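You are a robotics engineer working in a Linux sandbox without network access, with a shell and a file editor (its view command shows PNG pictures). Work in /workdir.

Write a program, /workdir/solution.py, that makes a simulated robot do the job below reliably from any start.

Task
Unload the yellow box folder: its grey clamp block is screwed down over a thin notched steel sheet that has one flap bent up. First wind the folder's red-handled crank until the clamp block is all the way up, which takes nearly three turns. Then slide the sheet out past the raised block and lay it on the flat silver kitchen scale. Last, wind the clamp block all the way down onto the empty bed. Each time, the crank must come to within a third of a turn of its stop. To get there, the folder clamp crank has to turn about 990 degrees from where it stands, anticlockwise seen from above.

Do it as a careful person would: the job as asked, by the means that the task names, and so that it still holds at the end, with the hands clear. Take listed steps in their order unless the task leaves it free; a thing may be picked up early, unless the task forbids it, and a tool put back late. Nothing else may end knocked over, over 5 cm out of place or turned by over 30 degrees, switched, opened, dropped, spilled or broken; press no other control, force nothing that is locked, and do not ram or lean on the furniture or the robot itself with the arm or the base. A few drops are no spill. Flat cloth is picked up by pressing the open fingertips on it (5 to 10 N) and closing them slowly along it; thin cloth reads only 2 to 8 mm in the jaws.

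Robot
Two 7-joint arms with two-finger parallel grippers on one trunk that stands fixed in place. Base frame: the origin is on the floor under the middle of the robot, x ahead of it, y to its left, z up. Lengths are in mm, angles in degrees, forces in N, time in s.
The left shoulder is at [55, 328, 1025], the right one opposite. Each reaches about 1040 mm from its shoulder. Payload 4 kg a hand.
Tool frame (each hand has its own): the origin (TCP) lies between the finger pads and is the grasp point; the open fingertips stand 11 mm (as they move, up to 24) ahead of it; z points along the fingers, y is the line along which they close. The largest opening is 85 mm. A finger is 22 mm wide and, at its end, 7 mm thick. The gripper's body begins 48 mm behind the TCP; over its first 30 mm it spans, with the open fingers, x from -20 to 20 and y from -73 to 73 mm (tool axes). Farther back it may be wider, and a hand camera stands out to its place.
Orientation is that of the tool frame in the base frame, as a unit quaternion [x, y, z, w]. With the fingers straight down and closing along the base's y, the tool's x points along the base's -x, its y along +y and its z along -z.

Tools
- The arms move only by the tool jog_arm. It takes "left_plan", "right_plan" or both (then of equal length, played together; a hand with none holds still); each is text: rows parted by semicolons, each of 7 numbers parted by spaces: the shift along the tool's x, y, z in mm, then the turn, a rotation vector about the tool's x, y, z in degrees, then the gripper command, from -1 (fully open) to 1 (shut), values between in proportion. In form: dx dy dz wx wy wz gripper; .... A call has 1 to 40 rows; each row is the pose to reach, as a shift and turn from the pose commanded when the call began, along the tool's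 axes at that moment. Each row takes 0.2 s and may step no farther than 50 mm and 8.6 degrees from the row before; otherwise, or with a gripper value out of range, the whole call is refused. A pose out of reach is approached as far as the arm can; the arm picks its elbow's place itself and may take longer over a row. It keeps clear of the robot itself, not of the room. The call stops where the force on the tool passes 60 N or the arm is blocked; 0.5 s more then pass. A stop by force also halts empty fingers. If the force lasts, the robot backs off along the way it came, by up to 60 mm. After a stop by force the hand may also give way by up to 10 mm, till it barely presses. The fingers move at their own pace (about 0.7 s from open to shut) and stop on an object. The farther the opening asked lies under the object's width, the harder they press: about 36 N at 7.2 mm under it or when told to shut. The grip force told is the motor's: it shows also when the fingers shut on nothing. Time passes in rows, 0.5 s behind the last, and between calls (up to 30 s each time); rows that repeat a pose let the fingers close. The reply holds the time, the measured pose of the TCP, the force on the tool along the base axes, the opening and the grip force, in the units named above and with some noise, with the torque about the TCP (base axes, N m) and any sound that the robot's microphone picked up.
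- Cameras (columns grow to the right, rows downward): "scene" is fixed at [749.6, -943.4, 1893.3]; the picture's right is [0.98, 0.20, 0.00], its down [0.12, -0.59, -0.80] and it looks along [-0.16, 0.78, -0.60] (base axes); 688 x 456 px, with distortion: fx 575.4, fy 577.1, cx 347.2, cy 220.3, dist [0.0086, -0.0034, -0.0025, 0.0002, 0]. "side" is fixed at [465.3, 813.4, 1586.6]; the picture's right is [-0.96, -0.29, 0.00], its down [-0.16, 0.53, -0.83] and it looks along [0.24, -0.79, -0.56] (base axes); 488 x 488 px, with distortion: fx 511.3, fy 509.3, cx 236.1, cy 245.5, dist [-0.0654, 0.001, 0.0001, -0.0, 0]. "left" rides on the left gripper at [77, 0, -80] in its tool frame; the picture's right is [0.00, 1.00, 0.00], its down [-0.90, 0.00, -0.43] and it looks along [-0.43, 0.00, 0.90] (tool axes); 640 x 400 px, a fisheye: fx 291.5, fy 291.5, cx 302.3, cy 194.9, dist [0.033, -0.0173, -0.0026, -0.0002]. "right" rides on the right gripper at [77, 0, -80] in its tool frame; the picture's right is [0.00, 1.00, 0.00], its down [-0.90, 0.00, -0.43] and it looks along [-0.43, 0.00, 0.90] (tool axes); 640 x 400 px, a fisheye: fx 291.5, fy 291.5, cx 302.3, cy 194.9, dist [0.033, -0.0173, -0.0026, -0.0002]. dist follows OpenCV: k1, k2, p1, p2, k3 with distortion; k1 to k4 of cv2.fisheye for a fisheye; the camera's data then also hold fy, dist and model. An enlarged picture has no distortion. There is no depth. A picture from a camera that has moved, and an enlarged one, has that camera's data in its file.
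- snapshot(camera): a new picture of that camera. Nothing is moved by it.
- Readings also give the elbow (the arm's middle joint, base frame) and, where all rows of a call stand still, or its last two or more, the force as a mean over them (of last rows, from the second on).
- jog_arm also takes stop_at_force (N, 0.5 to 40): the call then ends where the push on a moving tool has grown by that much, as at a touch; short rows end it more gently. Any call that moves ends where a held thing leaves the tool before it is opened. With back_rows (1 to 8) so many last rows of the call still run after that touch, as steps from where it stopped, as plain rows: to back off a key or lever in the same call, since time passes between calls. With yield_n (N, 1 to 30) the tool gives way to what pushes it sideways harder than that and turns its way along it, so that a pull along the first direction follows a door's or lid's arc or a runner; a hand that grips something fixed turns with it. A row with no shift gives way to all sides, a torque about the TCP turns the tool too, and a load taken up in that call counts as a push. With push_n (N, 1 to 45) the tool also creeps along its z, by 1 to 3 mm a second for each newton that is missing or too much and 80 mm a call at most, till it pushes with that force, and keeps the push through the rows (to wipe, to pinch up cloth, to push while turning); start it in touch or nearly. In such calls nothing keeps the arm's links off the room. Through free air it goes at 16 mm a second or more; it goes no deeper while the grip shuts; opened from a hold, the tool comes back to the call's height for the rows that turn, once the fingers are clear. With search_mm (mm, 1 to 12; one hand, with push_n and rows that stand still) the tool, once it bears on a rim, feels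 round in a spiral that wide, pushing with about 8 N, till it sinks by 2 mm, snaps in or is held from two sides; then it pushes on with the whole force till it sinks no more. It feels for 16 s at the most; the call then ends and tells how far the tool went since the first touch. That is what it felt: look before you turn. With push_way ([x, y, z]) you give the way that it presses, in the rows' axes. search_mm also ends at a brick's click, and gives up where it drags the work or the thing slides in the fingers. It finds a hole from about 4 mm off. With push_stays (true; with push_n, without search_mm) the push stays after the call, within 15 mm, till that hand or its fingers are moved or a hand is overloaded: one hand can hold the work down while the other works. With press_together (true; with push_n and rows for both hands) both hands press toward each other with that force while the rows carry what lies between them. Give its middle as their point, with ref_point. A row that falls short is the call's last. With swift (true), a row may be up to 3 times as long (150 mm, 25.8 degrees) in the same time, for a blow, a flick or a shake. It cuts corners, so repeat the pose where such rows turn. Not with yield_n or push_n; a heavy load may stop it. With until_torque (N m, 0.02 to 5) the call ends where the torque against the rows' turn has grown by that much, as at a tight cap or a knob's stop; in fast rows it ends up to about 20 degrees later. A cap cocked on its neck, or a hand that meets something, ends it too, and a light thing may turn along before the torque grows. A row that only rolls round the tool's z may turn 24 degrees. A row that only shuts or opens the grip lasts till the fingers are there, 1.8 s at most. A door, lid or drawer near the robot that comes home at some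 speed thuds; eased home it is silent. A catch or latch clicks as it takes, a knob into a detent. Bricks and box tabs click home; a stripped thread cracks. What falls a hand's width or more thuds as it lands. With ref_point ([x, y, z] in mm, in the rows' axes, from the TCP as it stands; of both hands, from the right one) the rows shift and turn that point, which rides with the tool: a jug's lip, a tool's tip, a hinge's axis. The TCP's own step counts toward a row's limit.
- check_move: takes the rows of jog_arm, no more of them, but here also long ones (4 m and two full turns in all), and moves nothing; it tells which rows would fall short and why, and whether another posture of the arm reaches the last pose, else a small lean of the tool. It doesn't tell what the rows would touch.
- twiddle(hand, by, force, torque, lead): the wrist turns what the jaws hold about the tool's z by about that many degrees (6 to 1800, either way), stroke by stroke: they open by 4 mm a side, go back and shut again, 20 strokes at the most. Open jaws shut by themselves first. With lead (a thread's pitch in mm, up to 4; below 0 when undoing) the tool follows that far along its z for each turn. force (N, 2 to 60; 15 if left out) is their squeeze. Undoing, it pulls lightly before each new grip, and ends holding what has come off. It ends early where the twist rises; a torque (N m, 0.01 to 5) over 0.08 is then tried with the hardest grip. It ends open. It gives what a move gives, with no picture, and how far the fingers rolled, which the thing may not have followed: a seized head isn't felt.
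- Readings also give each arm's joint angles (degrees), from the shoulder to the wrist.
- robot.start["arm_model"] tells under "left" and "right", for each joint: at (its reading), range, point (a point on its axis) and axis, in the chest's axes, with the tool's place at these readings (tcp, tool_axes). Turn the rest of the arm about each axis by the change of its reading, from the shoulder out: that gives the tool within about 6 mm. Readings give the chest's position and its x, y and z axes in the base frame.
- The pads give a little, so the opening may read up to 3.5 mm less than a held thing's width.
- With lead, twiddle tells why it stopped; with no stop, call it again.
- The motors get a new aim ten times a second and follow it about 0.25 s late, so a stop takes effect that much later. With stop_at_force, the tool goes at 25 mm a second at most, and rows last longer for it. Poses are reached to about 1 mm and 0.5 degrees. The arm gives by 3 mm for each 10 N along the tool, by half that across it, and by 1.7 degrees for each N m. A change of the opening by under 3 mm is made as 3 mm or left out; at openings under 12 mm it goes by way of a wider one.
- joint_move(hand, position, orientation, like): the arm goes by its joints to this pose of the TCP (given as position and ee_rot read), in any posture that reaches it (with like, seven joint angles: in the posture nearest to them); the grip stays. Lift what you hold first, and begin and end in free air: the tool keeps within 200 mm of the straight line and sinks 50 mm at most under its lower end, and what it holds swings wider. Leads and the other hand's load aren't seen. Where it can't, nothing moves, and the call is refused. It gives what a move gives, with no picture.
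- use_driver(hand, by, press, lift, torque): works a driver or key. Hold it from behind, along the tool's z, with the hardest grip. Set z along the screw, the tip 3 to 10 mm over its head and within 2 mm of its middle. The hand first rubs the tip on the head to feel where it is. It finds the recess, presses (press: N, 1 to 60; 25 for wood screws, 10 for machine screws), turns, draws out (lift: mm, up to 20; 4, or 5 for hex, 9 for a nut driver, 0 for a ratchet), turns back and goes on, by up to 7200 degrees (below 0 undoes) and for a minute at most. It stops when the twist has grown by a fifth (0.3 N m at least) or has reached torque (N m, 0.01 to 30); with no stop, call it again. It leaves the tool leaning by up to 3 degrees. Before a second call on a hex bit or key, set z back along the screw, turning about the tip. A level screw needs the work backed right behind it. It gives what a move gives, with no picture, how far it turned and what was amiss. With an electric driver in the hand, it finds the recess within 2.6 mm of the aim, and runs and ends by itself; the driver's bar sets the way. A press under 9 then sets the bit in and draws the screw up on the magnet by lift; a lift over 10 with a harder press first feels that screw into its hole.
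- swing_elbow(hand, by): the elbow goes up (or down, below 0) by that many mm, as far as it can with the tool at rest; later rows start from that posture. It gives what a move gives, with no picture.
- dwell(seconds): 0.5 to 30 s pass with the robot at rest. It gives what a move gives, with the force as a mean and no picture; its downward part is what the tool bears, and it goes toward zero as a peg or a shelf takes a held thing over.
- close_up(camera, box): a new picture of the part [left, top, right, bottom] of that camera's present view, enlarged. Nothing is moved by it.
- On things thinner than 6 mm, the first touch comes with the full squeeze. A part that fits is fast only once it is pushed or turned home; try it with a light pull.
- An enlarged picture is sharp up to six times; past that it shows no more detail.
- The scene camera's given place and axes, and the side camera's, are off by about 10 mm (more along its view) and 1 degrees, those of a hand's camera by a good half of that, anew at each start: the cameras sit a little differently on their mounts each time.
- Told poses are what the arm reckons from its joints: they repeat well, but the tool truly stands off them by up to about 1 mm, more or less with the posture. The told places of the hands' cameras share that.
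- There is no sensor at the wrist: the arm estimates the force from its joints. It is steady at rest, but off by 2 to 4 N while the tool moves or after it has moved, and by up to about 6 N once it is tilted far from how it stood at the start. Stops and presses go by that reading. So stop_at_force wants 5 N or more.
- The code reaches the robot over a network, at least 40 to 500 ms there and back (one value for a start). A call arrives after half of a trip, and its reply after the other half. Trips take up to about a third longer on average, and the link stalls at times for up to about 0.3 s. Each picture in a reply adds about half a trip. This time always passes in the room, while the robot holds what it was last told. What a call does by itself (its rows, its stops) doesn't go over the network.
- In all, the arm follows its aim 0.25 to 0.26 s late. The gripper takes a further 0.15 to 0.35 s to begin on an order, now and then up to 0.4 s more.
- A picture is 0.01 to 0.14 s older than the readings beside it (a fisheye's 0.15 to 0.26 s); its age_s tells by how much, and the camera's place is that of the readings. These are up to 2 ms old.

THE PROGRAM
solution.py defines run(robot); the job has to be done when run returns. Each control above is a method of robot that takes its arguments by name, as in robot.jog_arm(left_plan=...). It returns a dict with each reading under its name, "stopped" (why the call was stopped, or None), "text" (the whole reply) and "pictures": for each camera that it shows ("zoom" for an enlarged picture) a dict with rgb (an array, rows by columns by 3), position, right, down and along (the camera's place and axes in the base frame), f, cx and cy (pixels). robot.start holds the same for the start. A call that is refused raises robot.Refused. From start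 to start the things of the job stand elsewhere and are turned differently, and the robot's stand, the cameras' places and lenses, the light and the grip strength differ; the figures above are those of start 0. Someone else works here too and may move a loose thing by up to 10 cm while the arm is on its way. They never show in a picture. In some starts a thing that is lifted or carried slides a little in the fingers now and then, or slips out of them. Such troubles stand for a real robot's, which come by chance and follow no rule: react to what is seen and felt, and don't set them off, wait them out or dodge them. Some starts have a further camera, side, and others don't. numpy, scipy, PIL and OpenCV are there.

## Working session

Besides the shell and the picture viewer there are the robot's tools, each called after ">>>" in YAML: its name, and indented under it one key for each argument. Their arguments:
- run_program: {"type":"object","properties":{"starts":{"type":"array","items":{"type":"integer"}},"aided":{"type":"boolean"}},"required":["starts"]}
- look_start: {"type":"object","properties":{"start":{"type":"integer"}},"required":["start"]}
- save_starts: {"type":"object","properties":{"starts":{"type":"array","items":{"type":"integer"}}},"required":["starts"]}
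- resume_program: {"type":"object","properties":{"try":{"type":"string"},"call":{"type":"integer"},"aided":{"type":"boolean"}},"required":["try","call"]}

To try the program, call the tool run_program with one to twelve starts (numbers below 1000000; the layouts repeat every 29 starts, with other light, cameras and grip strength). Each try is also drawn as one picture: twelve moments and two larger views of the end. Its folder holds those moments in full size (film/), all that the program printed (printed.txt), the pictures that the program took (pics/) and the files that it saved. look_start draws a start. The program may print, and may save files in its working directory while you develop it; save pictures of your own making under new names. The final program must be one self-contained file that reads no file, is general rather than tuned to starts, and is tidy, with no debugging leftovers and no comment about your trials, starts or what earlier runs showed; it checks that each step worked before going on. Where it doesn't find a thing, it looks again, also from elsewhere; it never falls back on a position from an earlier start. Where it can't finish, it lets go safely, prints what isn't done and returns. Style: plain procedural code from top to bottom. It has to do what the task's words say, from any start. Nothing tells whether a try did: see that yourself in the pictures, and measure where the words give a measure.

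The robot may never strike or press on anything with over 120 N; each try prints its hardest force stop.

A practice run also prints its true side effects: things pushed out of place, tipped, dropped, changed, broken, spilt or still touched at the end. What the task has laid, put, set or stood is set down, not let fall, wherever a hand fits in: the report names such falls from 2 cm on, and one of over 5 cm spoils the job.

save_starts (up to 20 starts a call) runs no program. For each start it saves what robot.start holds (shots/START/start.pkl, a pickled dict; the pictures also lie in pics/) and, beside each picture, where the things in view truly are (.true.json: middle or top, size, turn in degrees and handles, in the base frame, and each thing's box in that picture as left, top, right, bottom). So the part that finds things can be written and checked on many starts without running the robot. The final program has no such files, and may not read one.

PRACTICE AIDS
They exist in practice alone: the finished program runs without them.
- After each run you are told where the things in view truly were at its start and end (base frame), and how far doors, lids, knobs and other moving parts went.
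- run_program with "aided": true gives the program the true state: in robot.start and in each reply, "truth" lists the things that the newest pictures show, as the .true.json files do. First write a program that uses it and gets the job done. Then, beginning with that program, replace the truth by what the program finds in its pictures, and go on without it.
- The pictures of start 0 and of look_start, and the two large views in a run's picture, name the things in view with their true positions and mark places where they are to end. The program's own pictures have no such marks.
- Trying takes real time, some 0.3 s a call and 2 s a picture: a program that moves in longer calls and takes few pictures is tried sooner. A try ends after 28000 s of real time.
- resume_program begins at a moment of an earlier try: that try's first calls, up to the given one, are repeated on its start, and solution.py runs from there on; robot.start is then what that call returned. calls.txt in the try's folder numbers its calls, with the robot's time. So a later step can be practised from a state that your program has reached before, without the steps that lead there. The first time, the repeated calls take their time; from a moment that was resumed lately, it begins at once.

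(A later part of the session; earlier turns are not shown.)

```bash
cd /workdir && cat dev/p2.py
```

```text
def spot_handle(view, folder, near):
    """The crank's angle, within half a turn of near. None if the handle isn't seen on its circle."""
    eye = view['pose'][0]
    for way in red_rays(view):
        spot = place(inverse(folder), eye + way * (handle_point(folder, near)[2] - eye[2]) / way[2])
        if abs(np.hypot(spot[0], spot[1]) - CRANK_RADIUS) < 15:
            return near + wrap(heading(spot) - near)
    return None


def spot_scale(view, centre, reach, yaws):
    """The scale's pose within reach of centre, or None."""
    fits = [fit([view], SCALE, 'steel', guess, LEVEL_SLACK, reaches=(6, 4, 2))
            for guess in scan(view, SCALE, centre, reach, yaws)]
    fits = [(pose, share) for pose, share, _ in fits if len(silhouette(view, SCALE, pose)[0]) > 0.3 * len(SCALE)]
    pose, share = max(fits, key=lambda entry: entry[1], default=(None, 0))
    return pose if share > 0.8 else None


def button_end(view, scale):
    """The scale's pose, turned about if need be so that its dark button lies at SCALE_BUTTON."""
    poses = [scale, chain(scale, (np.zeros(3), turn(Z * 180)))]
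    patch = SCALE_BUTTON + np.array([(x, y, 0) for x in range(-9, 10, 3) for y in range(-9, 10, 3)])
    return min(poses, key=lambda pose: sample(view['light'], project(view, place(pose, patch))[None]).mean())


def hide_sheet(view, sheet):
    """Mark what lies behind the held sheet as not to be seen."""
    for x, y in itertools.product(range(-104, 104, 26), range(-140, 91, 24)):
        if y > -100 or -60 < x < 50:
            hide(view, place(sheet, [(x + dx, min(y + dy, 91), 0) for dx in (0, 26) for dy in (0, 24)]))


# ---------------------------------------------------------------- moving
# The dict "arm" holds the robot, its latest reading, the correction of the camera's mount,
# and under "hold" the sheet's pose in the tool frame while it is held.

def aim(tilt, yaw, roll=0):
    """Tool orientation: fingers raised from straight down by tilt, pointing toward yaw, camera on top."""
    return turn(Z * yaw) @ turn(Y * -tilt) @ np.diag([1, -1, -1]) @ turn(Z * roll)


def tool_pose(arm):
    reading = arm['reading']
    return np.array(reading['left_position'], float), Rotation.from_quat(reading['left_ee_rot']).as_matrix()


def backed_off(pose, distance):
    return shifted(pose, -distance * pose[1][:, 2])


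def play(arm, start, poses, grip, **options):
    """Run through poses from the commanded pose start. Returns why the call stopped, or None."""
    rows = [chain(inverse(start), pose) for pose in poses]
    plan = ';'.join(' '.join(f'{value:.3f}' for value in (*shift, *turn_of(rotation), grip)) for shift, rotation in rows)
    arm['reading'] = arm['robot'].jog_arm(left_plan=plan, **options)
    return arm['reading']['stopped']


def glide(arm, target, grip, step=30, **options):
    """Go straight toward a pose and come to rest. Returns why the call stopped, or None."""
    start = tool_pose(arm)
    shift, rotation = chain(inverse(start), target)
    change = np.concatenate([shift, turn_of(rotation)])
    count = int(min(39, 1 + max(np.linalg.norm(shift) / step, np.linalg.norm(change[3:]) * 4 / step)))
    return play(arm, start, [nudge(start, change * k / count) for k in range(1, count + 1)] + [target], grip, **options)


def arrived(arm, target):
    shift, rotation = chain(inverse(tool_pose(arm)), target)
    return np.linalg.norm(shift) < 6 and np.linalg.norm(turn_of(rotation)) < 3


def move(arm, target, grip=OPEN, step=30):
    """Go straight to a pose through free air, with a higher elbow if the arm falls short."""
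    for _ in range(2):
        stopped = glide(arm, target, grip, step)
        if stopped:
            raise RuntimeError(f'a move was cut short: {stopped}')
        if arrived(arm, target):
            return
        arm['reading'] = arm['robot'].swing_elbow(hand='left', by=100)
    raise RuntimeError(f'the arm cannot reach {np.round(target[0])}')


def take_posture(arm, target):
    """Go by the joints to a pose high in the air, in the working posture."""
    arm['reading'] = arm['robot'].joint_move(hand='left', position=target[0].tolist(), like=POSTURE,
                                             orientation=Rotation.from_matrix(target[1]).as_quat().tolist())
    if not arrived(arm, target):
        raise RuntimeError('the arm did not reach its working posture')


def snap(arm):
    picture = arm['robot'].snapshot(camera='left')['pictures']['left']
    return make_view(picture, tool_pose(arm), arm['reading']['left_grip_width'], arm['mount'])


def look(arm, frame, position, tilt, yaw, roll=0):
    """Take a picture from a tool pose given in a frame."""
    move(arm, chain(frame, (position, aim(tilt, yaw, roll))))
    return snap(arm)


def rise_over(arm, folder):
    """Go high over the folder's front, clear of everything, and renew the arm's posture there."""
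    home = chain(folder, ([-200, 0, 380], aim(55, 0)))
    move(arm, home)
    take_posture(arm, home)


# ---------------------------------------------------------------- the folder and its crank

def find_folder(arm):
    """Find the folder, then measure its pose and the camera's mount from several sides."""
    base = (np.zeros(3), np.eye(3))
    take_posture(arm, (np.array([480.0, 330, 1320]), aim(68, -8)))
    views = [snap(arm)]
    for y, yaw in ((150, -8), (0, -20), (250, 15), (480, 15)):
        views = [views[-1], look(arm, base, [480, y, 1320], 68, yaw)]
        folder = spot_folder(views)
        if folder is None:
            continue
        views += [look(arm, folder, [-220, -60, 232], 72, 5, -35),
                  look(arm, folder, [-200, 170, 222], 70, -30),
                  look(arm, folder, [-160, 40, 302], 42, -8, 35)]
        folder, share, mount = fit(views, GANTRY, 'yellow', folder, FOLDER_SLACK, MOUNT_SLACK)
        if share > 0.55:
            arm['mount'] = mount
            return folder
    raise RuntimeError('the folder was not found')


def read_crank(arm, folder, near):
    """See where the crank stands, within half a turn of near."""
    rise_over(arm, folder)
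    angle = spot_handle(snap(arm), folder, near)
    for y, yaw in ((90, -20), (-90, 10)):
        if angle is None:
            angle = spot_handle(look(arm, folder, [-200, y, 340], 62, yaw), folder, near)
    if angle is None:
        raise RuntimeError('the crank handle was not found')
    return angle


def crank_pose(folder, angle):
    """The tool pose that holds the handle. The tool keeps its heading, so the handle rolls on the pads."""
    yaw = heading(folder[0] - SHOULDER) / 2
    forward, handle = turn(Z * yaw) @ X, handle_point(folder, angle)
    rolled = 12 * (handle - folder[0]) @ forward / CRANK_RADIUS
    return handle + forward * (rolled - 7) + 2 * Z, aim(55, yaw)


def holds_handle(arm):
    return 16 < arm['reading']['left_grip_width'] < 30


def crank_stroke(arm, folder, angle, stop):
    """Take the handle and wind toward the stop. Returns the angle reached and whether the stop was felt."""
    way = np.sign(stop - (UPPER_STOP + LOWER_STOP) / 2)
    move(arm, backed_off(crank_pose(folder, angle), 80), ROUND_HANDLE)
    stopped = glide(arm, crank_pose(folder, angle), ROUND_HANDLE, 15, stop_at_force=15)
    if not stopped:
        glide(arm, crank_pose(folder, angle), SHUT)
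    last = False
    while not stopped and not last and holds_handle(arm):
        left = (stop - angle) * way
        last = left < 46
        sweep = way * (max(left, 0) + 20 if last else min(90, left - 45))
        angles = np.linspace(angle, angle + sweep, int(abs(sweep) / 9) + 2)
        poses = [crank_pose(folder, a) for a in angles]
        stopped = play(arm, poses[0], poses[1:], SHUT, **({'stop_at_force': 14} if last else {}))
        reached = angles[np.argmin([np.linalg.norm(pose[0] - tool_pose(arm)[0]) for pose in poses])]
        angle = angles[-1]
        if stopped or abs(angle - reached) > 20:
            angle = reached
            break
    felt = last and bool(stopped) and holds_handle(arm)
    glide(arm, tool_pose(arm), ROUND_HANDLE)
    glide(arm, backed_off(tool_pose(arm), 90), ROUND_HANDLE)
    return angle, felt


def wind(arm, folder, angle, stop):
    """Wind the crank until its stop is both felt and seen. Returns the angle at which it stands."""
    angle = read_crank(arm, folder, angle)
    for _ in range(6):
        angle, felt = crank_stroke(arm, folder, angle, stop)
        angle = read_crank(arm, folder, angle)
        if felt and abs(angle - stop) < 20:
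            return angle
    raise RuntimeError(f'the crank stands {abs(angle - stop):.0f} degrees from its stop')


# ---------------------------------------------------------------- the sheet and the scale

def find_scale(arm, folder):
    """Look for the scale on the bench, to either side of the folder."""
    top = folder[0][2] - BED_OVER_BENCH + SCALE_HEIGHT
    for y, yaw in ((-130, -45), (-250, -55), (-250, -20), (130, 40)):
        view = look(arm, folder, [-190, y, 260], 55, yaw)
        eye, way = view['pose'][0], ray(view, view['centre'] - [0, 60])
        scale = spot_scale(view, eye + way * (top - eye[2]) / way[2], 300, range(-90, 90, 3))
        if scale is not None:
            return button_end(view, scale)
    raise RuntimeError('the scale was not found')


def find_seated_sheet(arm, folder):
    """The sheet's pose on the bed, from the part that sticks out in front of the block. None if it isn't there."""
    for position, yaw in (([-190, 20, 122], 0), ([-150, 170, 112], -25)):
        view = look(arm, folder, position, 50, yaw)
        sheet, share, _ = fit([view], SHEET_FRONT, 'steel', chain(folder, (SHEET_SEAT, np.eye(3))), LEVEL_SLACK)
        if share > 0.65:
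            return sheet
    return None


def find_loose_sheet(arm, folder, near):
    """The sheet's pose where it was laid or has fallen, about the pose near."""
    frame = np.append(near[0][:2], folder[0][2]), turn(Z * yaw_of(near))
    views = [look(arm, frame, [-170, 30, 120], 50, 0)]
    for position, yaw in (([-150, 130, 180], -20), ([-190, 20, 200], 0)):
        views.append(look(arm, frame, position, 50, yaw))
        guesses = [guess for depth in (0, 50, BED_OVER_BENCH - SCALE_HEIGHT, BED_OVER_BENCH)
                   for guess in scan(views[-1], SHEET_BASE, frame[0] - depth * Z, 180, range(0, 360, 3), count=2)]
        sheet, share, _ = max((fit(views, SHEET, 'steel', guess, LOOSE_SLACK) for guess in guesses),
                              key=lambda entry: entry[1])
        if share > 0.55:
            return sheet
    raise RuntimeError('the sheet was not found')


def place_on(scale):
    """The sheet's pose on the scale: as near to the middle as leaves the scale's button free."""
    rotation = turn(Z * max(heading(scale[0] - SHOULDER), -35))
    outline = SHEET_CORNERS[:, :2].astype(np.float32)
    shifts = sorted(itertools.product(range(-40, 41, 2), range(-40, 41, 2), [0]), key=np.linalg.norm)
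    for shift in shifts:
        sheet = scale[0] + shift, rotation
        button = place(inverse(sheet), place(scale, SCALE_BUTTON))
        if cv2.pointPolygonTest(outline, button[:2].tolist(), True) < -15:
            break
    return sheet


def lies_on(sheet, scale):
    """Whether the sheet lies flat about the middle of the scale."""
    shift, rotation = chain(inverse(scale), sheet)
    return np.hypot(shift[0], shift[1]) < 40 and abs(shift[2]) < 7 and rotation[2, 2] > np.cos(np.radians(4))


def pinch(arm, sheet, goal):
    """Take the sheet by its bent flap, with the fingers as steep as still lets the arm reach the goal."""
    for tilt in range(47, 63):
        grasp = PINCH_POINT, aim(tilt, 0)
        if np.linalg.norm(backed_off(chain(goal, grasp), WRIST_TO_TCP)[0] - SHOULDER) < 690:
            break
    target = chain(sheet, grasp)
    move(arm, backed_off(target, 70), ROUND_FLAP)
    if glide(arm, target, ROUND_FLAP, 10, stop_at_force=10):
        return False
    glide(arm, target, SHUT)
    arm['hold'] = inverse(grasp)
    return True


def see_held_sheet(arm):
    """Measure how the sheet sits in the fingers now. Returns the view, or None if the sheet is gone."""
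    view, tool = snap(arm), tool_pose(arm)
    sheet, share, _ = fit([view], SHEET_BASE, 'steel', chain(tool, arm['hold']), HELD_SLACK, reaches=(25, 15, 8, 5, 3, 2))
    if share > 0.5:
        arm['hold'] = chain(inverse(tool), sheet)
    hide_sheet(view, chain(tool, arm['hold']))
    return view


def carry(arm, sheet, step=15, **options):
    """Bring the held sheet to a pose. Returns whether it is still held."""
    target = chain(sheet, inverse(arm['hold']))
    for _ in range(2):
        stopped = glide(arm, target, SHUT, step, **options)
        if stopped and 'left the tool' in stopped:
            return False
        if stopped:
            raise RuntimeError(f'the sheet met something: {stopped}')
        if arrived(arm, target):
            return True
        arm['reading'] = arm['robot'].swing_elbow(hand='left', by=100)
    raise RuntimeError(f'the arm cannot bring the sheet to {np.round(sheet[0])}')


def release(arm):
    """Open the fingers a little and draw them up off the flap."""
    tool = tool_pose(arm)
    glide(arm, tool, 0.5)
    arm['hold'] = None
    move(arm, shifted(backed_off(tool, 20), 45 * Z), 0.5, 15)


def bring_to_scale(arm, folder, sheet, scale):
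    """Slide the held sheet out to the front, carry it past the folder and lay it down. Returns the scale's pose."""
    x, y, z = place(inverse(folder), sheet[0])
    side = np.sign(place(inverse(folder), scale[0])[1])
    if not (carry(arm, shifted(sheet, folder[1] @ [0, 2, 3]))
            and carry(arm, shifted(sheet, folder[1] @ [-182 - x, 2, 3]), 8, stop_at_force=20)
            and carry(arm, chain(folder, ([-182, y, 38], np.eye(3))))
            and carry(arm, chain(folder, ([-182, 310 * side, 38], np.eye(3))))):
        return scale
    goal = place_on(scale)
    before = shifted(goal, goal[1] @ [-130, 0, 50])
    if not (carry(arm, shifted(before, 70 * Z)) and carry(arm, before)):
        return scale
    view = see_held_sheet(arm)
    seen = spot_scale(view, scale[0], 130, yaw_of(scale) + np.arange(-45, 46, 3))
    if seen is None:
        raise RuntimeError('the scale is no longer seen')
    scale = seen
    goal = place_on(scale)
    if not (carry(arm, shifted(goal, 50 * Z)) and carry(arm, shifted(goal, 20 * Z))):
        return scale
    see_held_sheet(arm)
    if glide(arm, chain(shifted(goal, Z), inverse(arm['hold'])), SHUT, 3, stop_at_force=6):
        glide(arm, shifted(tool_pose(arm), 2 * Z), SHUT)
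    return scale


def unload(arm, folder):
    """Take the sheet from the bed to the scale, and take it up again if it doesn't end there."""
    scale = find_scale(arm, folder)
    sheet = find_seated_sheet(arm, folder)
    if sheet is None:
        raise RuntimeError('the sheet was not found on the bed')
    for _ in range(1):
        if pinch(arm, sheet, place_on(scale)):
            scale = bring_to_scale(arm, folder, sheet, scale)
            sheet = chain(tool_pose(arm), arm['hold'])
        release(arm)
        sheet = find_loose_sheet(arm, folder, sheet)
        if lies_on(sheet, scale):
            return
    raise RuntimeError('the sheet does not lie on the scale')


def let_go(arm):
    """Set down the sheet if it is held, open the fingers and draw them back."""
    if arm['hold'] is not None:
        glide(arm, shifted(tool_pose(arm), -150 * Z), SHUT, 5, stop_at_force=7)
    tool = tool_pose(arm)
    glide(arm, tool, ROUND_HANDLE)
    glide(arm, backed_off(tool, 90), ROUND_HANDLE, 15, stop_at_force=20)


def run(robot):
    arm = {'robot': robot, 'reading': robot.start, 'mount': np.zeros(6), 'hold': None}
    to_do = ['wind the clamp block up', 'lay the sheet on the scale', 'wind the clamp block down']
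    try:
        folder = find_folder(arm)
        angle = wind(arm, folder, 0, UPPER_STOP)
        to_do.pop(0)
        unload(arm, folder)
        to_do.pop(0)
        wind(arm, folder, angle, LOWER_STOP)
        print('Done: the sheet lies on the scale and the clamp block is down on the empty bed.')
    except (RuntimeError, robot.Refused) as trouble:
        print(f'Stopped, as {trouble}. Not done: {", ".join(to_do)}.')
        let_go(arm)
```

```bash
cd /workdir && cat dev/hook.py dev/sm.py; python dev/sm.py 012; ls runs | tail -30
```

```text
# ======== dev harness
import pickle as _pk
_LOG=[]; _V=[]; _run=run
def _f(x):
    if isinstance(x,tuple) and len(x)==2 and isinstance(x[1],np.ndarray) and x[1].shape==(3,3): return 'P(%s %s)'%(np.round(x[0],1).tolist(),np.round(turn_of(x[1]),1).tolist())
    if isinstance(x,(tuple,list)): return '('+', '.join(_f(v) for v in x)+')'
    if isinstance(x,dict): return '{}'
    if isinstance(x,(float,np.floating,np.ndarray)): return str(np.round(x,2).tolist())
    return str(x)
def _wrap(n):
    f=globals()[n]
    def g(*a,**k):
        r=f(*a,**k); _LOG.append('## %s -> %s'%(n,_f(r))); return r
    globals()[n]=g
for _n in 'fit spot_folder find_folder spot_handle crank_stroke spot_scale find_scale find_seated_sheet find_loose_sheet lies_on pinch place_on'.split():
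    if _n in globals(): _wrap(_n)
_mv=make_view
def make_view(picture,tool,opening,mount):
    _V.append(dict(pic=picture,pose=tool,w=opening,mount=mount,truth=_P.truth)); _LOG.append('-- view %d'%(len(_V)-1)); return _mv(picture,tool,opening,mount)
class _P:
    truth=None; n=0; tamper=None
    def __init__(s,r): s.r=r; s.start=r.start; s.Refused=r.Refused
    def __getattr__(s,n):
        def g(**k):
            if _P.tamper: k=_P.tamper(s.r,n,k)
            r=getattr(s.r,n)(**k); _P.n+=1; _P.truth=r.get('truth'); t=''
            for x in _P.truth or []:
                if x['name']=='notched steel blank': t+=' sheet%s y%s t%s'%(x['centre'],x['yaw'],x['tilt'])
                if x['name']=='folder clamp crank': t+=' now%s'%x['now']
            if 'left_position' in r:
                extra=[l for l in r['text'].split('\n') if 'out of reach' in l or 'sound' in l or 'microphone' in l]
                _LOG.append('%d %s t%.0f p%s F%s w%s/%s q%s ey%.0f %s %s%s'%(_P.n,n[:5],r['time_s'],r['left_position'],r['left_ft_force'],r['left_grip_width'],r['left_grasp_force'],[round(v) for v in r['left_joint angles']],r['left_elbow'][1],r['stopped'] or '',extra or '',t))
            elif t: _LOG.append('%d %s%s'%(_P.n,n,t))
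            return r
        return g
def run(robot):
    try: _run(_P(robot))
    finally:
        open('log.txt','w').write('\n'.join(_LOG)+'\n'); _pk.dump(_V,open('views.pkl','wb'))
import sys,re,glob,numpy as np
for d in sorted(glob.glob('runs/%s_start*'%sys.argv[1]),key=lambda s:int(s.split('start')[1])):
    L=open(d+'/log.txt').read().split('\n'); Q=[];F=[];odd=[]
    for l in L:
        m=re.search(r'F(\[.*?\]) w.* q(\[.*?\]) ey(-?\d+)',l)
        if m: Q.append(eval(m[2])); F.append(np.linalg.norm(eval(m[1])))
        if 'out of reach' in l or 'swing' in l or 'left the tool' in l or 'sound' in l or 'micro' in l or ('stopped' in l and 'w2' not in l): odd.append(l[:330])
    Q=np.abs(np.array(Q)); g=lambda n:[l.split('-> ')[1] for l in L if l.startswith('## '+n)]
    print(d[5:],open(d+'/printed.txt').read().strip()[:150 if 'Stop' in open(d+'/printed.txt').read() else 4],'calls',len(Q),'maxq',Q.max(0)[[0,2,3,4,6]],'maxF %.0f'%max(F),'folder',g('find_folder'),'crank',g('spot_handle'),'loose',g('find_loose'))
    for o in odd: print('     ',o)
012_start0 Done calls 101 maxq [102 133 134 175 176] maxF 14 folder ['P([728.4, 329.3, 962.9] [0.0, 0.0, -0.1])'] crank ['-0.16', '246.63', '594.43', '963.87', '990.75', '990.82', '469.33', '116.99', '-89.18'] loose ['P([687.7, -119.1, 879.0] [-1.0, 0.4, -34.8])']
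      19 jog_a t47 p[663.5, 279.3, 1199.0] F[0.9, 1.9, 1.6] w0.0/25.8 q[14, 6, 7, 96, 13, 24, -17] ey324 stopped in row 7 (left hand): the held thing left the tool; the commanded pose is now the measured one  now331.2 sheet[680.0, 330.0, 960.0] y90.0 t0
      31 jog_a t72 p[650.5, 271.5, 1208.0] F[-0.2, 2.7, 1.6] w0.0/29.0 q[-6, 5, -16, 96, 20, 26, -22] ey339 stopped in row 8 (left hand): the held thing left the tool; the commanded pose is now the measured one  now682.9 sheet[680.0, 330.0, 960.0] y90.0 t0
      43 jog_a t96 p[660.3, 278.3, 1214.2] F[-0.2, 1.9, 0.4] w0.0/28.5 q[-4, 6, -14, 93, 20, 28, -22] ey339 stopped in row 9 (left hand): the held thing left the tool; the commanded pose is now the measured one  now1049.9 sheet[680.0, 330.0, 960.0] y90.0 t0
      93 jog_a t201 p[669.5, 385.6, 1204.2] F[-0.4, 0.7, 0.0] w0.0/29.0 q[22, 7, 36, 95, -32, 28, 33] ey315 stopped in row 7 (left hand): the held thing left the tool; the commanded pose is now the measured one  now562.6 sheet[689.0, -120.0, 878.0] y55.0 t0
      105 jog_a t225 p[660.6, 377.8, 1195.7] F[-1.4, 1.8, -1.6] w0.0/28.2 q[42, 8, 58, 98, -38, 28, 38] ey294 stopped in row 8 (left hand): the held thing left the tool; the commanded pose is now the measured one  now211.9 sheet[689.0, -120.0, 878.0] y55.0 t0
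012_start1 Done calls 66 maxq [163 152 143 175 176] maxF 18 folder ['P([680.5, 229.7, 960.1] [0.0, 0.0, 0.1])'] crank ['-0.1', '990.96', '990.66', '-89.71'] loose ['P([639.1, -217.3, 877.8] [-0.8, 0.1, -34.9])']
012_start2 Done calls 102 maxq [ 82 131 140 176 165] maxF 23 folder ['P([678.6, 180.3, 962.7] [0.0, 0.0, 0.2])'] crank ['-0.27', '210.99', '578.5', '931.16', '991.5', '991.47', '479.38', '117.48', '-88.36'] loose ['P([638.7, -268.6, 877.5] [-1.5, -0.1, -35.3])']
      19 jog_a t45 p[581.3, 145.5, 1197.4] F[-3.1, 0.0, 3.6] w0.0/32.7 q[14, 1, -15, 102, 37, 30, -46] ey334 stopped in row 3 (left hand): the held thing left the tool; the commanded pose is now the measured one  now299.3 sheet[630.0, 180.0, 960.0] y90.0 t0
      31 jog_a t70 p[586.2, 137.0, 1206.5] F[-2.7, 0.4, 3.3] w0.0/29.7 q[0, 2, -31, 99, 38, 32, -46] ey336 stopped in row 11 (left hand): the held thing left the tool; the commanded pose is now the measured one  now666.4 sheet[630.0, 180.0, 960.0] y90.0 t0
      43 jog_a t95 p[581.2, 145.3, 1215.0] F[-2.5, 1.1, 4.0] w0.0/32.9 q[0, 1, -29, 98, 33, 33, -41] ey336 stopped in row 9 (left hand): the held thing left the tool; the commanded pose is now the measured one  now1019.4 sheet[630.0, 180.0, 960.0] y90.0 t0
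      94 jog_a t197 p[605.7, 229.1, 1204.1] F[0.4, -1.8, 4.9] w0.0/30.9 q[49, -2, 35, 103, 16, 25, -18] ey342 stopped in row 6 (left hand): the held thing left the tool; the commanded pose is now the measured one  now575.6 sheet[639.0, -269.0, 878.0] y55.0 t0
      106 jog_a t222 p[607.4, 230.2, 1196.2] F[-0.4, -1.5, 3.9] w0.0/33.0 q[79, -4, 63, 105, 24, 23, -25] ey356 stopped in row 9 (left hand): the held thing left the tool; the commanded pose is now the measured one  now214.0 sheet[639.0, -269.0, 878.0] y55.0 t0
012_start7 Done calls 66 maxq [157 174 141 116 120] maxF 13 folder ['P([681.9, 330.5, 959.7] [0.0, 0.0, -0.1])'] crank ['-0.25', '990.17', '990.3', '-88.82'] loose ['P([642.4, -121.2, 876.8] [-1.0, -0.0, -35.2])']
012_start11 Done calls 66 maxq [162 158 142 128 170] maxF 15 folder ['P([681.7, 279.6, 960.1] [0.0, 0.0, 0.1])'] crank ['0.39', '990.03', '989.83', '-89.83'] loose ['P([642.6, -166.5, 877.4] [-0.9, 0.4, -35.0])']
012_start194 Done calls 66 maxq [ 95 112 130 164 168] maxF 10 folder ['P([731.6, 128.2, 960.2] [0.0, 0.0, -0.3])'] crank ['0.51', '990.84', '990.75', '-89.03'] loose ['P([688.6, -319.8, 874.3] [-2.0, -0.5, -35.7])']
012_start256 Done calls 87 maxq [135 145 136 175 176] maxF 17 folder ['P([730.4, 229.8, 959.5] [0.0, 0.0, -0.2])'] crank ['-0.15', '240.68', '601.45', '962.58', '990.23', '990.95', '-89.78'] loose ['P([689.1, -219.2, 875.3] [-0.6, 0.4, -35.6])']
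      19 jog_a t48 p[659.6, 188.0, 1195.3] F[0.4, 1.2, -0.3] w0.0/24.1 q[20, 9, 1, 94, 30, 27, -36] ey313 stopped in row 6 (left hand): the held thing left the tool; the commanded pose is now the measured one  now323.3 sheet[680.0, 230.0, 960.0] y90.0 t0
      31 jog_a t74 p[660.7, 185.8, 1202.7] F[1.5, -0.5, 0.0] w0.0/24.5 q[7, 9, -15, 92, 34, 30, -39] ey327 stopped in row 9 (left hand): the held thing left the tool; the commanded pose is now the measured one  now685.5 sheet[680.0, 230.0, 960.0] y90.0 t0
      43 jog_a t100 p[661.7, 185.4, 1210.5] F[-0.9, 0.7, 1.5] w0.0/25.7 q[8, 9, -15, 90, 34, 31, -39] ey326 stopped in row 9 (left hand): the held thing left the tool; the commanded pose is now the measured one  now1046.2 sheet[680.0, 230.0, 960.0] y90.0 t0
012_start349 Done calls 66 maxq [164 174 144 106 101] maxF 19 folder ['P([681.4, 230.7, 960.9] [0.0, 0.0, 0.1])'] crank ['0.03', '989.63', '989.83', '-89.73'] loose ['P([642.7, -215.0, 878.0] [-0.6, 0.4, -35.4])']
006_start3
006_start5
006_start7
006_start8
007_start101
007_start132
007_start163
007_start194
007_start225
007_start256
007_start287
007_start318
007_start349
007_start380
008_start287
008_start380
009_start380
010_start256
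011_start14
011_start3
011_start7
011_start8
012_start0
012_start1
012_start11
012_start194
012_start2
012_start256
012_start349
012_start7
```

```bash
cd /workdir && sed -n 1,75p runs/012_start0/log.txt | cut -c1-260
```

```text
1 joint t8 p[480.3, 329.6, 1319.9] F[-1.0, 2.4, 1.8] w85.2/0.2 q[23, -27, 18, 110, 4, 29, 4] ey409   now90.0 sheet[680.0, 330.0, 961.0] y90.0 t0
2 snapshot now90.0 sheet[680.0, 330.0, 961.0] y90.0 t0
-- view 0
3 jog_a t11 p[480.8, 150.4, 1320.1] F[-0.7, 3.3, 1.9] w85.2/0.0 q[-8, -21, -31, 104, 17, 29, -30] ey314   now90.0 sheet[680.0, 330.0, 961.0] y90.0 t0
4 snapshot now90.0 sheet[680.0, 330.0, 961.0] y90.0 t0
-- view 1
## fit -> (P([736.1, 327.1, 960.1] [0.0, 0.0, -0.1]), 0.78, [-0.03, 0.01, 0.02, -0.14, -0.27, 0.1])
## spot_folder -> P([736.1, 327.1, 960.1] [0.0, 0.0, -0.1])
5 jog_a t13 p[515.2, 268.5, 1192.1] F[0.9, 2.6, 1.0] w85.2/0.1 q[-45, -23, -48, 130, 4, -5, -57] ey215   now90.0 sheet[680.0, 330.0, 961.0] y90.0 t0
6 snapshot now90.0 sheet[680.0, 330.0, 961.0] y90.0 t0
-- view 2
7 jog_a t16 p[534.9, 496.9, 1181.5] F[2.2, 0.7, 1.1] w85.2/0.1 q[-26, 16, 36, 104, 100, -86, -64] ey388   now90.0 sheet[680.0, 330.0, 961.0] y90.0 t0
8 snapshot now90.0 sheet[680.0, 330.0, 961.0] y90.0 t0
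-- view 3
9 jog_a t19 p[577.0, 366.6, 1263.4] F[0.6, 1.6, 1.2] w85.2/0.1 q[5, 0, 18, 81, 164, -59, -121] ey335   now90.0 sheet[680.0, 330.0, 961.0] y90.0 t0
10 snapshot now90.0 sheet[680.0, 330.0, 961.0] y90.0 t0
-- view 4
## fit -> (P([728.4, 329.3, 962.9] [0.0, 0.0, -0.1]), 0.77, [-2.3, 1.21, -7.03, -0.49, -0.18, 0.05])
## find_folder -> P([728.4, 329.3, 962.9] [0.0, 0.0, -0.1])
11 jog_a t21 p[527.8, 332.2, 1342.1] F[0.6, 2.2, 0.0] w85.2/0.1 q[-8, -12, -5, 87, 175, -50, -176] ey322   now90.0 sheet[680.0, 330.0, 961.0] y90.0 t0
12 joint t31 p[528.8, 329.9, 1343.0] F[0.4, 2.3, 1.4] w85.2/0.1 q[22, -13, 15, 87, 10, 51, -8] ey370   now90.0 sheet[680.0, 330.0, 961.0] y90.0 t0
13 snapshot now90.0 sheet[680.0, 330.0, 961.0] y90.0 t0
-- view 5
## spot_handle -> -0.16
14 jog_a t34 p[740.3, 327.8, 1239.4] F[0.8, 2.2, 0.4] w55.3/0.1 q[15, 16, 20, 77, -13, 34, 10] ey306   now90.0 sheet[680.0, 330.0, 961.0] y90.0 t0
15 jog_a t38 p[806.5, 329.1, 1193.4] F[2.3, 2.4, -0.5] w55.3/0.0 q[11, 26, 18, 72, -17, 30, 12] ey301   now90.0 sheet[680.0, 330.0, 961.0] y90.0 t0
16 jog_a t39 p[806.5, 328.5, 1195.0] F[1.7, 1.1, 1.5] w23.1/35.5 q[10, 26, 17, 71, -18, 30, 13] ey305   now89.1 sheet[680.0, 330.0, 961.0] y90.0 t0
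17 jog_a t42 p[725.9, 402.3, 1196.5] F[8.1, 0.1, 3.9] w23.1/35.5 q[-3, 15, 9, 86, -25, 27, 27] ey341   now175.1 sheet[680.0, 330.0, 960.0] y90.0 t0
18 jog_a t45 p[633.4, 342.9, 1198.1] F[-8.0, 11.3, 2.2] w22.4/35.6 q[7, 2, 8, 101, 0, 22, 0] ey334   now258.9 sheet[680.0, 330.0, 960.0] y90.0 t0
19 jog_a t47 p[663.5, 279.3, 1199.0] F[0.9, 1.9, 1.6] w0.0/25.8 q[14, 6, 7, 96, 13, 24, -17] ey324 stopped in row 7 (left hand): the held thing left the tool; the commanded pose is now the measured one  now331.2 sheet[680.0, 330.0, 960.0] y90.0 t0
20 jog_a t49 p[664.0, 279.0, 1198.8] F[0.1, 3.3, 1.0] w54.7/0.0 q[14, 6, 7, 96, 13, 24, -17] ey324   now334.8 sheet[680.0, 330.0, 960.0] y90.0 t0
21 jog_a t50 p[590.1, 278.6, 1251.1] F[1.7, 3.4, -0.3] w54.7/0.0 q[16, -4, 5, 97, 16, 34, -19] ey344   now334.8 sheet[680.0, 330.0, 960.0] y90.0 t0
## crank_stroke -> (228.93, False)
22 jog_a t52 p[528.1, 329.3, 1343.3] F[2.1, -0.3, -0.1] w84.8/0.1 q[16, -13, 11, 87, 8, 51, -6] ey360   now334.8 sheet[680.0, 330.0, 960.0] y90.0 t0
23 joint t53 p[528.6, 329.5, 1343.0] F[-0.3, 2.2, 1.5] w85.2/0.0 q[19, -13, 13, 87, 8, 51, -6] ey365   now334.8 sheet[680.0, 330.0, 960.0] y90.0 t0
24 snapshot now334.8 sheet[680.0, 330.0, 960.0] y90.0 t0
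-- view 6
## spot_handle -> 246.63
25 jog_a t55 p[621.6, 262.4, 1244.7] F[1.2, 3.4, 2.0] w55.3/0.1 q[18, 0, 6, 94, 18, 33, -23] ey335   now334.8 sheet[680.0, 330.0, 960.0] y90.0 t0
26 jog_a t59 p[687.9, 262.9, 1199.9] F[0.3, 1.5, 2.1] w54.7/0.1 q[16, 10, 7, 91, 16, 25, -20] ey316   now334.8 sheet[680.0, 330.0, 960.0] y90.0 t0
27 jog_a t61 p[687.2, 263.5, 1199.1] F[-0.9, 4.6, 1.8] w22.8/35.9 q[16, 10, 7, 92, 17, 25, -22] ey315   now334.9 sheet[680.0, 330.0, 960.0] y90.0 t0
28 jog_a t64 p[797.4, 292.9, 1201.1] F[-3.7, -5.3, 1.3] w23.1/35.1 q[4, 24, 0, 71, 7, 30, -8] ey322   now419.7 sheet[680.0, 330.0, 960.0] y90.0 t0
29 jog_a t66 p[758.0, 393.6, 1203.5] F[5.9, 2.1, 1.0] w23.1/35.8 q[-16, 19, -11, 79, -5, 27, 10] ey372   now511.3 sheet[680.0, 330.0, 960.0] y90.0 t0
30 jog_a t69 p[644.3, 364.4, 1205.4] F[4.7, 11.1, 1.8] w22.8/35.9 q[-19, 4, -15, 98, -5, 23, 7] ey343   now601.0 sheet[680.0, 330.0, 960.0] y90.0 t0
31 jog_a t72 p[650.5, 271.5, 1208.0] F[-0.2, 2.7, 1.6] w0.0/29.0 q[-6, 5, -16, 96, 20, 26, -22] ey339 stopped in row 8 (left hand): the held thing left the tool; the commanded pose is now the measured one  now682.9 sheet[680.0, 330.0, 960.0] y90.0 t0
32 jog_a t73 p[649.8, 272.2, 1207.7] F[2.3, 2.4, 1.4] w55.9/0.1 q[-6, 5, -16, 96, 20, 25, -22] ey339   now682.9 sheet[680.0, 330.0, 960.0] y90.0 t0
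33 jog_a t75 p[576.0, 273.0, 1259.1] F[0.1, 2.7, 2.3] w55.9/0.0 q[-7, -6, -15, 97, 9, 34, -13] ey330   now682.9 sheet[680.0, 330.0, 960.0] y90.0 t0
## crank_stroke -> (582.08, False)
34 jog_a t76 p[528.4, 330.6, 1343.1] F[0.0, 2.5, 2.2] w84.8/0.0 q[-6, -12, -4, 87, -3, 50, 3] ey326   now682.9 sheet[680.0, 330.0, 960.0] y90.0 t0
35 joint t78 p[528.4, 329.5, 1343.1] F[0.9, 2.0, -0.4] w84.8/0.1 q[20, -13, 13, 87, 9, 51, -7] ey366   now682.9 sheet[680.0, 330.0, 960.0] y90.0 t0
36 snapshot now682.9 sheet[680.0, 330.0, 960.0] y90.0 t0
-- view 7
## spot_handle -> 594.43
37 jog_a t80 p[606.1, 269.3, 1252.8] F[-0.7, 0.9, 0.9] w55.9/0.0 q[18, -2, 7, 95, 17, 34, -21] ey340   now682.9 sheet[680.0, 330.0, 960.0] y90.0 t0
38 jog_a t84 p[672.2, 270.2, 1207.2] F[-0.3, 0.3, 2.4] w55.9/0.1 q[16, 7, 8, 93, 14, 26, -19] ey320   now682.9 sheet[680.0, 330.0, 960.0] y90.0 t0
39 jog_a t86 p[671.5, 271.5, 1206.9] F[-0.5, 3.0, 0.7] w23.1/35.6 q[16, 7, 8, 94, 15, 25, -19] ey320   now682.9 sheet[680.0, 330.0, 960.0] y90.0 t0
40 jog_a t89 p[785.9, 282.7, 1209.2] F[-10.6, -0.5, 2.8] w23.1/35.9 q[8, 23, 3, 72, 7, 31, -10] ey313   now770.1 sheet[680.0, 330.0, 960.0] y90.0 t0
41 jog_a t91 p[774.4, 384.2, 1211.5] F[11.7, -1.8, 1.2] w23.1/35.6 q[-11, 21, -7, 74, -4, 30, 8] ey364   now858.4 sheet[680.0, 330.0, 960.0] y90.0 t0
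42 jog_a t94 p[655.3, 377.7, 1213.3] F[8.0, 9.3, 1.1] w22.8/35.5 q[-18, 5, -12, 95, -7, 25, 10] ey346   now948.4 sheet[680.0, 330.0, 960.0] y90.0 t0
43 jog_a t96 p[660.3, 278.3, 1214.2] F[-0.2, 1.9, 0.4] w0.0/28.5 q[-4, 6, -14, 93, 20, 28, -22] ey339 stopped in row 9 (left hand): the held thing left the tool; the commanded pose is now the measured one  now1049.9 sheet[680.0, 330.0, 960.0] y90.0 t0
44 jog_a t98 p[660.0, 278.3, 1214.0] F[0.7, 2.2, 1.5] w55.3/0.1 q[-4, 6, -14, 93, 20, 28, -23] ey338   now1052.0 sheet[680.0, 330.0, 960.0] y90.0 t0
45 jog_a t100 p[586.4, 277.4, 1266.4] F[2.6, 3.0, 0.2] w55.3/0.1 q[-5, -5, -14, 94, 12, 36, -16] ey333   now1052.0 sheet[680.0, 330.0, 960.0] y90.0 t0
## crank_stroke -> (945.0, False)
46 jog_a t102 p[529.0, 329.8, 1343.0] F[-1.3, 2.5, 1.8] w85.2/0.1 q[-4, -12, -2, 86, -2, 50, 2] ey329   now1052.0 sheet[680.0, 330.0, 960.0] y90.0 t0
47 joint t103 p[528.3, 329.7, 1343.1] F[0.7, 1.5, 1.7] w85.2/0.0 q[19, -13, 13, 87, 8, 51, -6] ey365   now1052.0 sheet[680.0, 330.0, 960.0] y90.0 t0
48 snapshot now1052.0 sheet[680.0, 330.0, 960.0] y90.0 t0
-- view 8
## spot_handle -> 963.87
49 jog_a t105 p[618.9, 263.5, 1261.0] F[1.3, 2.1, 1.1] w55.3/0.0 q[18, 0, 6, 92, 17, 36, -22] ey336   now1052.0 sheet[680.0, 330.0, 960.0] y90.0 t0
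50 jog_a t109 p[683.0, 264.2, 1215.5] F[2.5, 1.7, 2.7] w55.3/0.2 q[16, 9, 7, 90, 14, 28, -18] ey318   now1052.0 sheet[680.0, 330.0, 960.0] y90.0 t0
51 jog_a t111 p[684.7, 264.9, 1215.5] F[0.1, 4.7, 1.1] w22.8/36.1 q[17, 9, 8, 90, 16, 27, -20] ey316   now1052.5 sheet[680.0, 330.0, 960.0] y90.0 t0
52 jog_a t114 p[723.8, 256.5, 1216.1] F[-1.9, 2.3, 0.7] w23.1/35.6 q[16, 14, 7, 83, 13, 29, -18] ey307 stopped in row 5 (left hand): the force on the tool changed by as much as was asked; the commanded pose now lies on the row's line, as far along as the tool 
53 jog_a t115 p[724.9, 255.8, 1216.3] F[0.2, 1.1, -0.3] w55.6/0.0 q[15, 14, 7, 83, 13, 29, -17] ey308   now1080.0 sheet[680.0, 330.0, 960.0] y90.0 t0
54 jog_a t117 p[650.2, 255.8, 1267.1] F[-0.3, 1.7, 3.1] w55.6/0.1 q[18, 4, 6, 86, 16, 37, -20] ey326   now1080.0 sheet[680.0, 330.0, 960.0] y90.0 t0
## crank_stroke -> (994.62, True)
```

```bash
cd /workdir && sed -n 20,60p runs/012_start1/log.txt | cut -c1-260; echo; sed -n 20,50p runs/012_start2/log.txt | cut -c1-260
```

```text
11 jog_a t22 p[479.7, 228.9, 1340.8] F[-1.3, -3.6, -0.2] w85.2/0.0 q[-46, -24, -38, 87, 161, -56, -176] ey210   now90.0 sheet[630.0, 230.0, 961.0] y90.0 t0
12 joint t32 p[480.6, 228.9, 1339.8] F[-2.8, -3.5, 2.0] w85.2/0.2 q[29, -15, -1, 89, 29, 58, -35] ey387   now90.0 sheet[630.0, 230.0, 961.0] y90.0 t0
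13 snapshot now90.0 sheet[630.0, 230.0, 961.0] y90.0 t0
-- view 5
## spot_handle -> -0.1
14 jog_a t35 p[693.1, 235.6, 1236.7] F[-0.9, -4.3, 2.6] w55.2/0.0 q[20, 10, 12, 85, 5, 31, -9] ey310   now90.0 sheet[630.0, 230.0, 961.0] y90.0 t0
15 jog_a t39 p[758.5, 228.8, 1191.3] F[-1.7, -4.3, 1.0] w55.2/0.1 q[17, 20, 10, 80, 2, 26, -6] ey293   now90.0 sheet[630.0, 230.0, 961.0] y90.0 t0
16 jog_a t42 p[758.5, 229.2, 1190.3] F[-0.4, -5.0, -0.3] w23.2/42.7 q[17, 20, 10, 80, 2, 26, -6] ey294   now89.6 sheet[630.0, 230.0, 961.0] y90.0 t0
17 jog_a t45 p[675.1, 303.7, 1193.0] F[6.6, -7.2, -3.1] w23.2/43.6 q[3, 8, 2, 95, -7, 23, 8] ey333   now177.0 sheet[630.0, 230.0, 960.0] y90.0 t0
18 jog_a t48 p[588.0, 244.3, 1194.9] F[-5.5, 7.3, -4.6] w22.8/43.7 q[6, -2, -8, 105, 23, 26, -29] ey337   now259.4 sheet[630.0, 230.0, 960.0] y90.0 t0
19 jog_a t51 p[669.8, 157.9, 1197.7] F[-11.4, -4.9, -2.7] w23.2/44.0 q[14, 12, -12, 89, 38, 32, -45] ey315   now353.1 sheet[630.0, 230.0, 960.0] y90.0 t0
20 jog_a t54 p[761.8, 221.6, 1199.7] F[8.6, -15.9, -1.4] w23.2/43.0 q[0, 22, -17, 76, 27, 31, -25] ey336   now443.9 sheet[630.0, 230.0, 960.0] y90.0 t0
21 jog_a t57 p[674.4, 303.6, 1202.7] F[5.6, -8.6, -2.5] w23.2/43.9 q[-24, 9, -29, 93, 9, 24, -5] ey361   now537.7 sheet[630.0, 230.0, 960.0] y90.0 t0
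22 jog_a t60 p[587.2, 243.6, 1204.4] F[-4.4, 5.2, -3.2] w22.8/43.5 q[-26, -3, -39, 103, 17, 26, -23] ey326   now620.0 sheet[630.0, 230.0, 960.0] y90.0 t0
23 jog_a t62 p[670.6, 157.7, 1207.1] F[-9.2, -4.6, -3.5] w23.2/43.6 q[-11, 16, -45, 87, 53, 39, -54] ey358   now713.9 sheet[630.0, 230.0, 960.0] y90.0 t0
24 jog_a t66 p[760.6, 223.5, 1209.0] F[7.4, -13.2, -0.8] w23.2/42.9 q[-17, 27, -47, 74, 51, 39, -40] ey392   now805.2 sheet[630.0, 230.0, 960.0] y90.0 t0
25 jog_a t68 p[674.4, 303.7, 1211.4] F[8.2, -7.4, -2.0] w23.2/43.6 q[-48, 15, -63, 91, 34, 29, -26] ey414   now896.4 sheet[630.0, 230.0, 960.0] y90.0 t0
26 jog_a t72 p[589.2, 242.3, 1212.9] F[-10.4, 7.3, 3.6] w22.8/43.3 q[-97, 4, -113, 101, 28, 29, -31] ey348   now981.0 sheet[630.0, 230.0, 960.0] y90.0 t0
27 jog_a t73 p[613.9, 184.1, 1214.0] F[-7.0, -0.5, 1.4] w22.8/43.7 q[-101, -8, -113, 95, 6, 28, -16] ey265   now1029.8 sheet[630.0, 230.0, 960.0] y90.0 t0
28 jog_a t78 p[680.4, 157.0, 1215.3] F[-7.8, -2.4, 3.4] w23.2/43.5 q[-123, -17, -129, 85, -12, 30, -2] ey213 stopped in row 7 (left hand): the force on the tool changed by as much as was asked; the commanded pose now lies on the row's line, as far along as the
29 jog_a t81 p[680.5, 157.0, 1214.0] F[-1.8, -3.4, 2.3] w55.5/0.0 q[-123, -17, -129, 85, -12, 30, -2] ey213   now1080.0 sheet[630.0, 230.0, 960.0] y90.0 t0
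30 jog_a t82 p[608.2, 164.0, 1265.6] F[-1.2, -4.5, 1.6] w55.5/0.1 q[-99, -7, -113, 87, 8, 37, -18] ey272   now1080.0 sheet[630.0, 230.0, 960.0] y90.0 t0
## crank_stroke -> (993.75, True)
31 jog_a t85 p[480.1, 228.5, 1340.1] F[-0.6, -4.1, 0.6] w85.2/0.0 q[-93, 19, -144, 88, 53, 70, -51] ey462   now1080.0 sheet[630.0, 230.0, 960.0] y90.0 t0
32 joint t92 p[480.6, 229.7, 1339.6] F[-0.7, -4.4, 1.5] w85.2/0.0 q[27, -15, -2, 89, 28, 58, -34] ey384   now1080.0 sheet[630.0, 230.0, 960.0] y90.0 t0
33 snapshot now1080.0 sheet[630.0, 230.0, 960.0] y90.0 t0
-- view 6
## spot_handle -> 990.96
34 jog_a t95 p[491.0, 99.0, 1221.0] F[-0.6, -3.1, 0.6] w85.2/0.0 q[72, -14, 47, 107, -16, 32, 33] ey428   now1080.0 sheet[630.0, 230.0, 960.0] y90.0 t0
35 snapshot now1080.0 sheet[630.0, 230.0, 960.0] y90.0 t0
-- view 7
## fit -> (P([659.3, -230.8, 878.6] [0.0, 0.0, 0.1]), 1.0, [0.0, 0.0, 0.0, 0.0, 0.0, 0.0])
## fit -> (P([517.2, -26.5, 878.1] [-0.0, -0.0, -91.1]), 0.67, [0.0, 0.0, 0.0, 0.0, 0.0, 0.0])
## fit -> (P([517.3, -26.5, 878.1] [0.0, 0.0, 88.9]), 0.67, [0.0, 0.0, 0.0, 0.0, 0.0, 0.0])
## fit -> (P([683.8, -205.9, 878.1] [-0.0, -0.0, -90.1]), 0.42, [0.0, 0.0, 0.0, 0.0, 0.0, 0.0])
## spot_scale -> P([659.3, -230.8, 878.6] [0.0, 0.0, 0.1])
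## find_scale -> P([659.3, -230.8, 878.6] [0.0, 0.0, 0.1])
36 jog_a t98 p[491.3, 248.9, 1081.1] F[-0.9, -5.0, 0.8] w85.2/0.1 q[-14, -9, -30, 128, 40, 14, -53] ey320   now1080.0 sheet[630.0, 230.0, 960.0] y90.0 t0
37 snapshot now1080.0 sheet[630.0, 230.0, 960.0] y90.0 t0
-- view 8
## fit -> (P([629.1, 229.2, 960.0] [0.0, 0.0, 0.2]), 0.92, [0.0, 0.0, 0.0, 0.0, 0.0, 0.0])

11 jog_a t22 p[478.8, 179.5, 1342.9] F[0.5, -0.4, 4.1] w85.1/0.0 q[-67, -35, -43, 85, 139, -66, -165] ey109   now90.0 sheet[630.0, 180.0, 961.0] y90.0 t0
12 joint t30 p[478.7, 179.5, 1342.8] F[1.3, -0.4, 5.4] w85.1/0.0 q[28, -11, -10, 86, 34, 62, -43] ey372   now90.0 sheet[630.0, 180.0, 961.0] y90.0 t0
13 snapshot now90.0 sheet[630.0, 180.0, 961.0] y90.0 t0
-- view 5
## spot_handle -> -0.27
14 jog_a t33 p[691.5, 187.5, 1238.5] F[1.1, -2.1, 4.1] w55.2/0.1 q[17, 11, 1, 82, 14, 33, -17] ey311   now90.0 sheet[630.0, 180.0, 961.0] y90.0 t0
15 jog_a t37 p[756.6, 179.8, 1195.0] F[-0.5, -0.6, 5.2] w55.2/0.0 q[16, 21, 1, 78, 14, 27, -17] ey295   now90.0 sheet[630.0, 180.0, 961.0] y90.0 t0
16 jog_a t38 p[756.4, 179.7, 1192.9] F[-0.8, 1.5, 3.1] w23.1/40.3 q[16, 21, 2, 78, 14, 27, -18] ey293   now89.6 sheet[630.0, 180.0, 961.0] y90.0 t0
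17 jog_a t41 p[673.4, 254.4, 1194.7] F[7.6, -0.8, 5.6] w23.1/40.3 q[4, 8, -4, 95, 7, 22, -7] ey331   now174.5 sheet[630.0, 180.0, 960.0] y90.0 t0
18 jog_a t44 p[576.7, 180.7, 1196.8] F[-22.2, 2.5, 3.9] w16.1/40.4 q[12, -2, -12, 104, 32, 28, -39] ey338   now272.2 sheet[630.0, 180.0, 960.0] y90.0 t0
19 jog_a t45 p[581.3, 145.5, 1197.4] F[-3.1, 0.0, 3.6] w0.0/32.7 q[14, 1, -15, 102, 37, 30, -46] ey334 stopped in row 3 (left hand): the held thing left the tool; the commanded pose is now the measured one  now299.3 sheet[630.0, 180.0, 960.0] y90.0 t0
20 jog_a t47 p[581.5, 145.9, 1196.8] F[0.0, 0.3, 5.2] w55.2/0.1 q[14, 1, -14, 102, 37, 30, -46] ey334   now299.2 sheet[630.0, 180.0, 960.0] y90.0 t0
21 jog_a t48 p[509.0, 155.4, 1249.2] F[1.9, -1.6, 4.5] w55.2/0.0 q[16, -10, -15, 101, 28, 40, -38] ey356   now299.2 sheet[630.0, 180.0, 960.0] y90.0 t0
## crank_stroke -> (204.28, False)
22 jog_a t50 p[479.1, 179.4, 1342.3] F[-0.9, -1.6, 3.8] w85.1/0.2 q[15, -11, -19, 85, 29, 60, -39] ey357   now299.2 sheet[630.0, 180.0, 960.0] y90.0 t0
23 joint t51 p[478.9, 179.8, 1342.6] F[-0.6, -1.5, 3.5] w85.1/0.0 q[28, -11, -10, 85, 33, 62, -43] ey373   now299.2 sheet[630.0, 180.0, 960.0] y90.0 t0
24 snapshot now299.2 sheet[630.0, 180.0, 960.0] y90.0 t0
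-- view 6
## spot_handle -> 210.99
25 jog_a t53 p[534.5, 152.6, 1244.3] F[-0.7, -0.5, 6.2] w55.2/0.0 q[26, -6, -6, 100, 34, 40, -44] ey355   now299.2 sheet[630.0, 180.0, 960.0] y90.0 t0
26 jog_a t57 p[600.1, 144.3, 1198.5] F[0.4, -0.7, 3.6] w55.2/0.0 q[24, 3, -4, 100, 38, 30, -46] ey326   now299.2 sheet[630.0, 180.0, 960.0] y90.0 t0
27 jog_a t58 p[599.9, 145.3, 1197.7] F[0.4, 0.9, 3.4] w23.1/40.3 q[24, 3, -4, 100, 39, 30, -48] ey326   now300.1 sheet[630.0, 180.0, 960.0] y90.0 t0
28 jog_a t61 p[712.3, 114.7, 1200.0] F[-10.3, -2.5, 2.9] w23.1/40.4 q[21, 18, -6, 80, 34, 32, -41] ey288   now386.2 sheet[630.0, 180.0, 960.0] y90.0 t0
29 jog_a t64 p[745.6, 210.8, 1202.5] F[7.4, -7.9, 2.4] w23.1/41.0 q[2, 19, -14, 80, 21, 28, -20] ey331   now474.8 sheet[630.0, 180.0, 960.0] y90.0 t0
30 jog_a t67 p[630.0, 248.1, 1204.5] F[9.9, 1.8, 4.2] w22.9/41.0 q[-10, 3, -20, 100, 12, 23, -14] ey338   now565.3 sheet[630.0, 180.0, 960.0] y90.0 t0
31 jog_a t70 p[586.2, 137.0, 1206.5] F[-2.7, 0.4, 3.3] w0.0/29.7 q[0, 2, -31, 99, 38, 32, -46] ey336 stopped in row 11 (left hand): the held thing left the tool; the commanded pose is now the measured one  now666.4 sheet[630.0, 180.0, 960.0] y90.0 t0
32 jog_a t72 p[586.7, 137.4, 1206.2] F[0.7, -0.9, 4.1] w55.2/0.1 q[0, 2, -31, 99, 38, 31, -46] ey336   now666.5 sheet[630.0, 180.0, 960.0] y90.0 t0
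33 jog_a t73 p[513.3, 147.7, 1257.6] F[1.2, -1.5, 3.3] w55.2/0.1 q[1, -10, -28, 99, 21, 39, -33] ey337   now666.5 sheet[630.0, 180.0, 960.0] y90.0 t0
## crank_stroke -> (570.99, False)
34 jog_a t75 p[479.3, 180.0, 1343.5] F[-0.4, -0.5, 3.9] w85.1/0.0 q[-1, -12, -29, 85, 22, 58, -34] ey335   now666.5 sheet[630.0, 180.0, 960.0] y90.0 t0
35 joint t77 p[478.8, 179.7, 1342.6] F[-0.2, -0.9, 4.7] w85.1/0.0 q[29, -11, -10, 85, 33, 62, -43] ey373   now666.5 sheet[630.0, 180.0, 960.0] y90.0 t0
```

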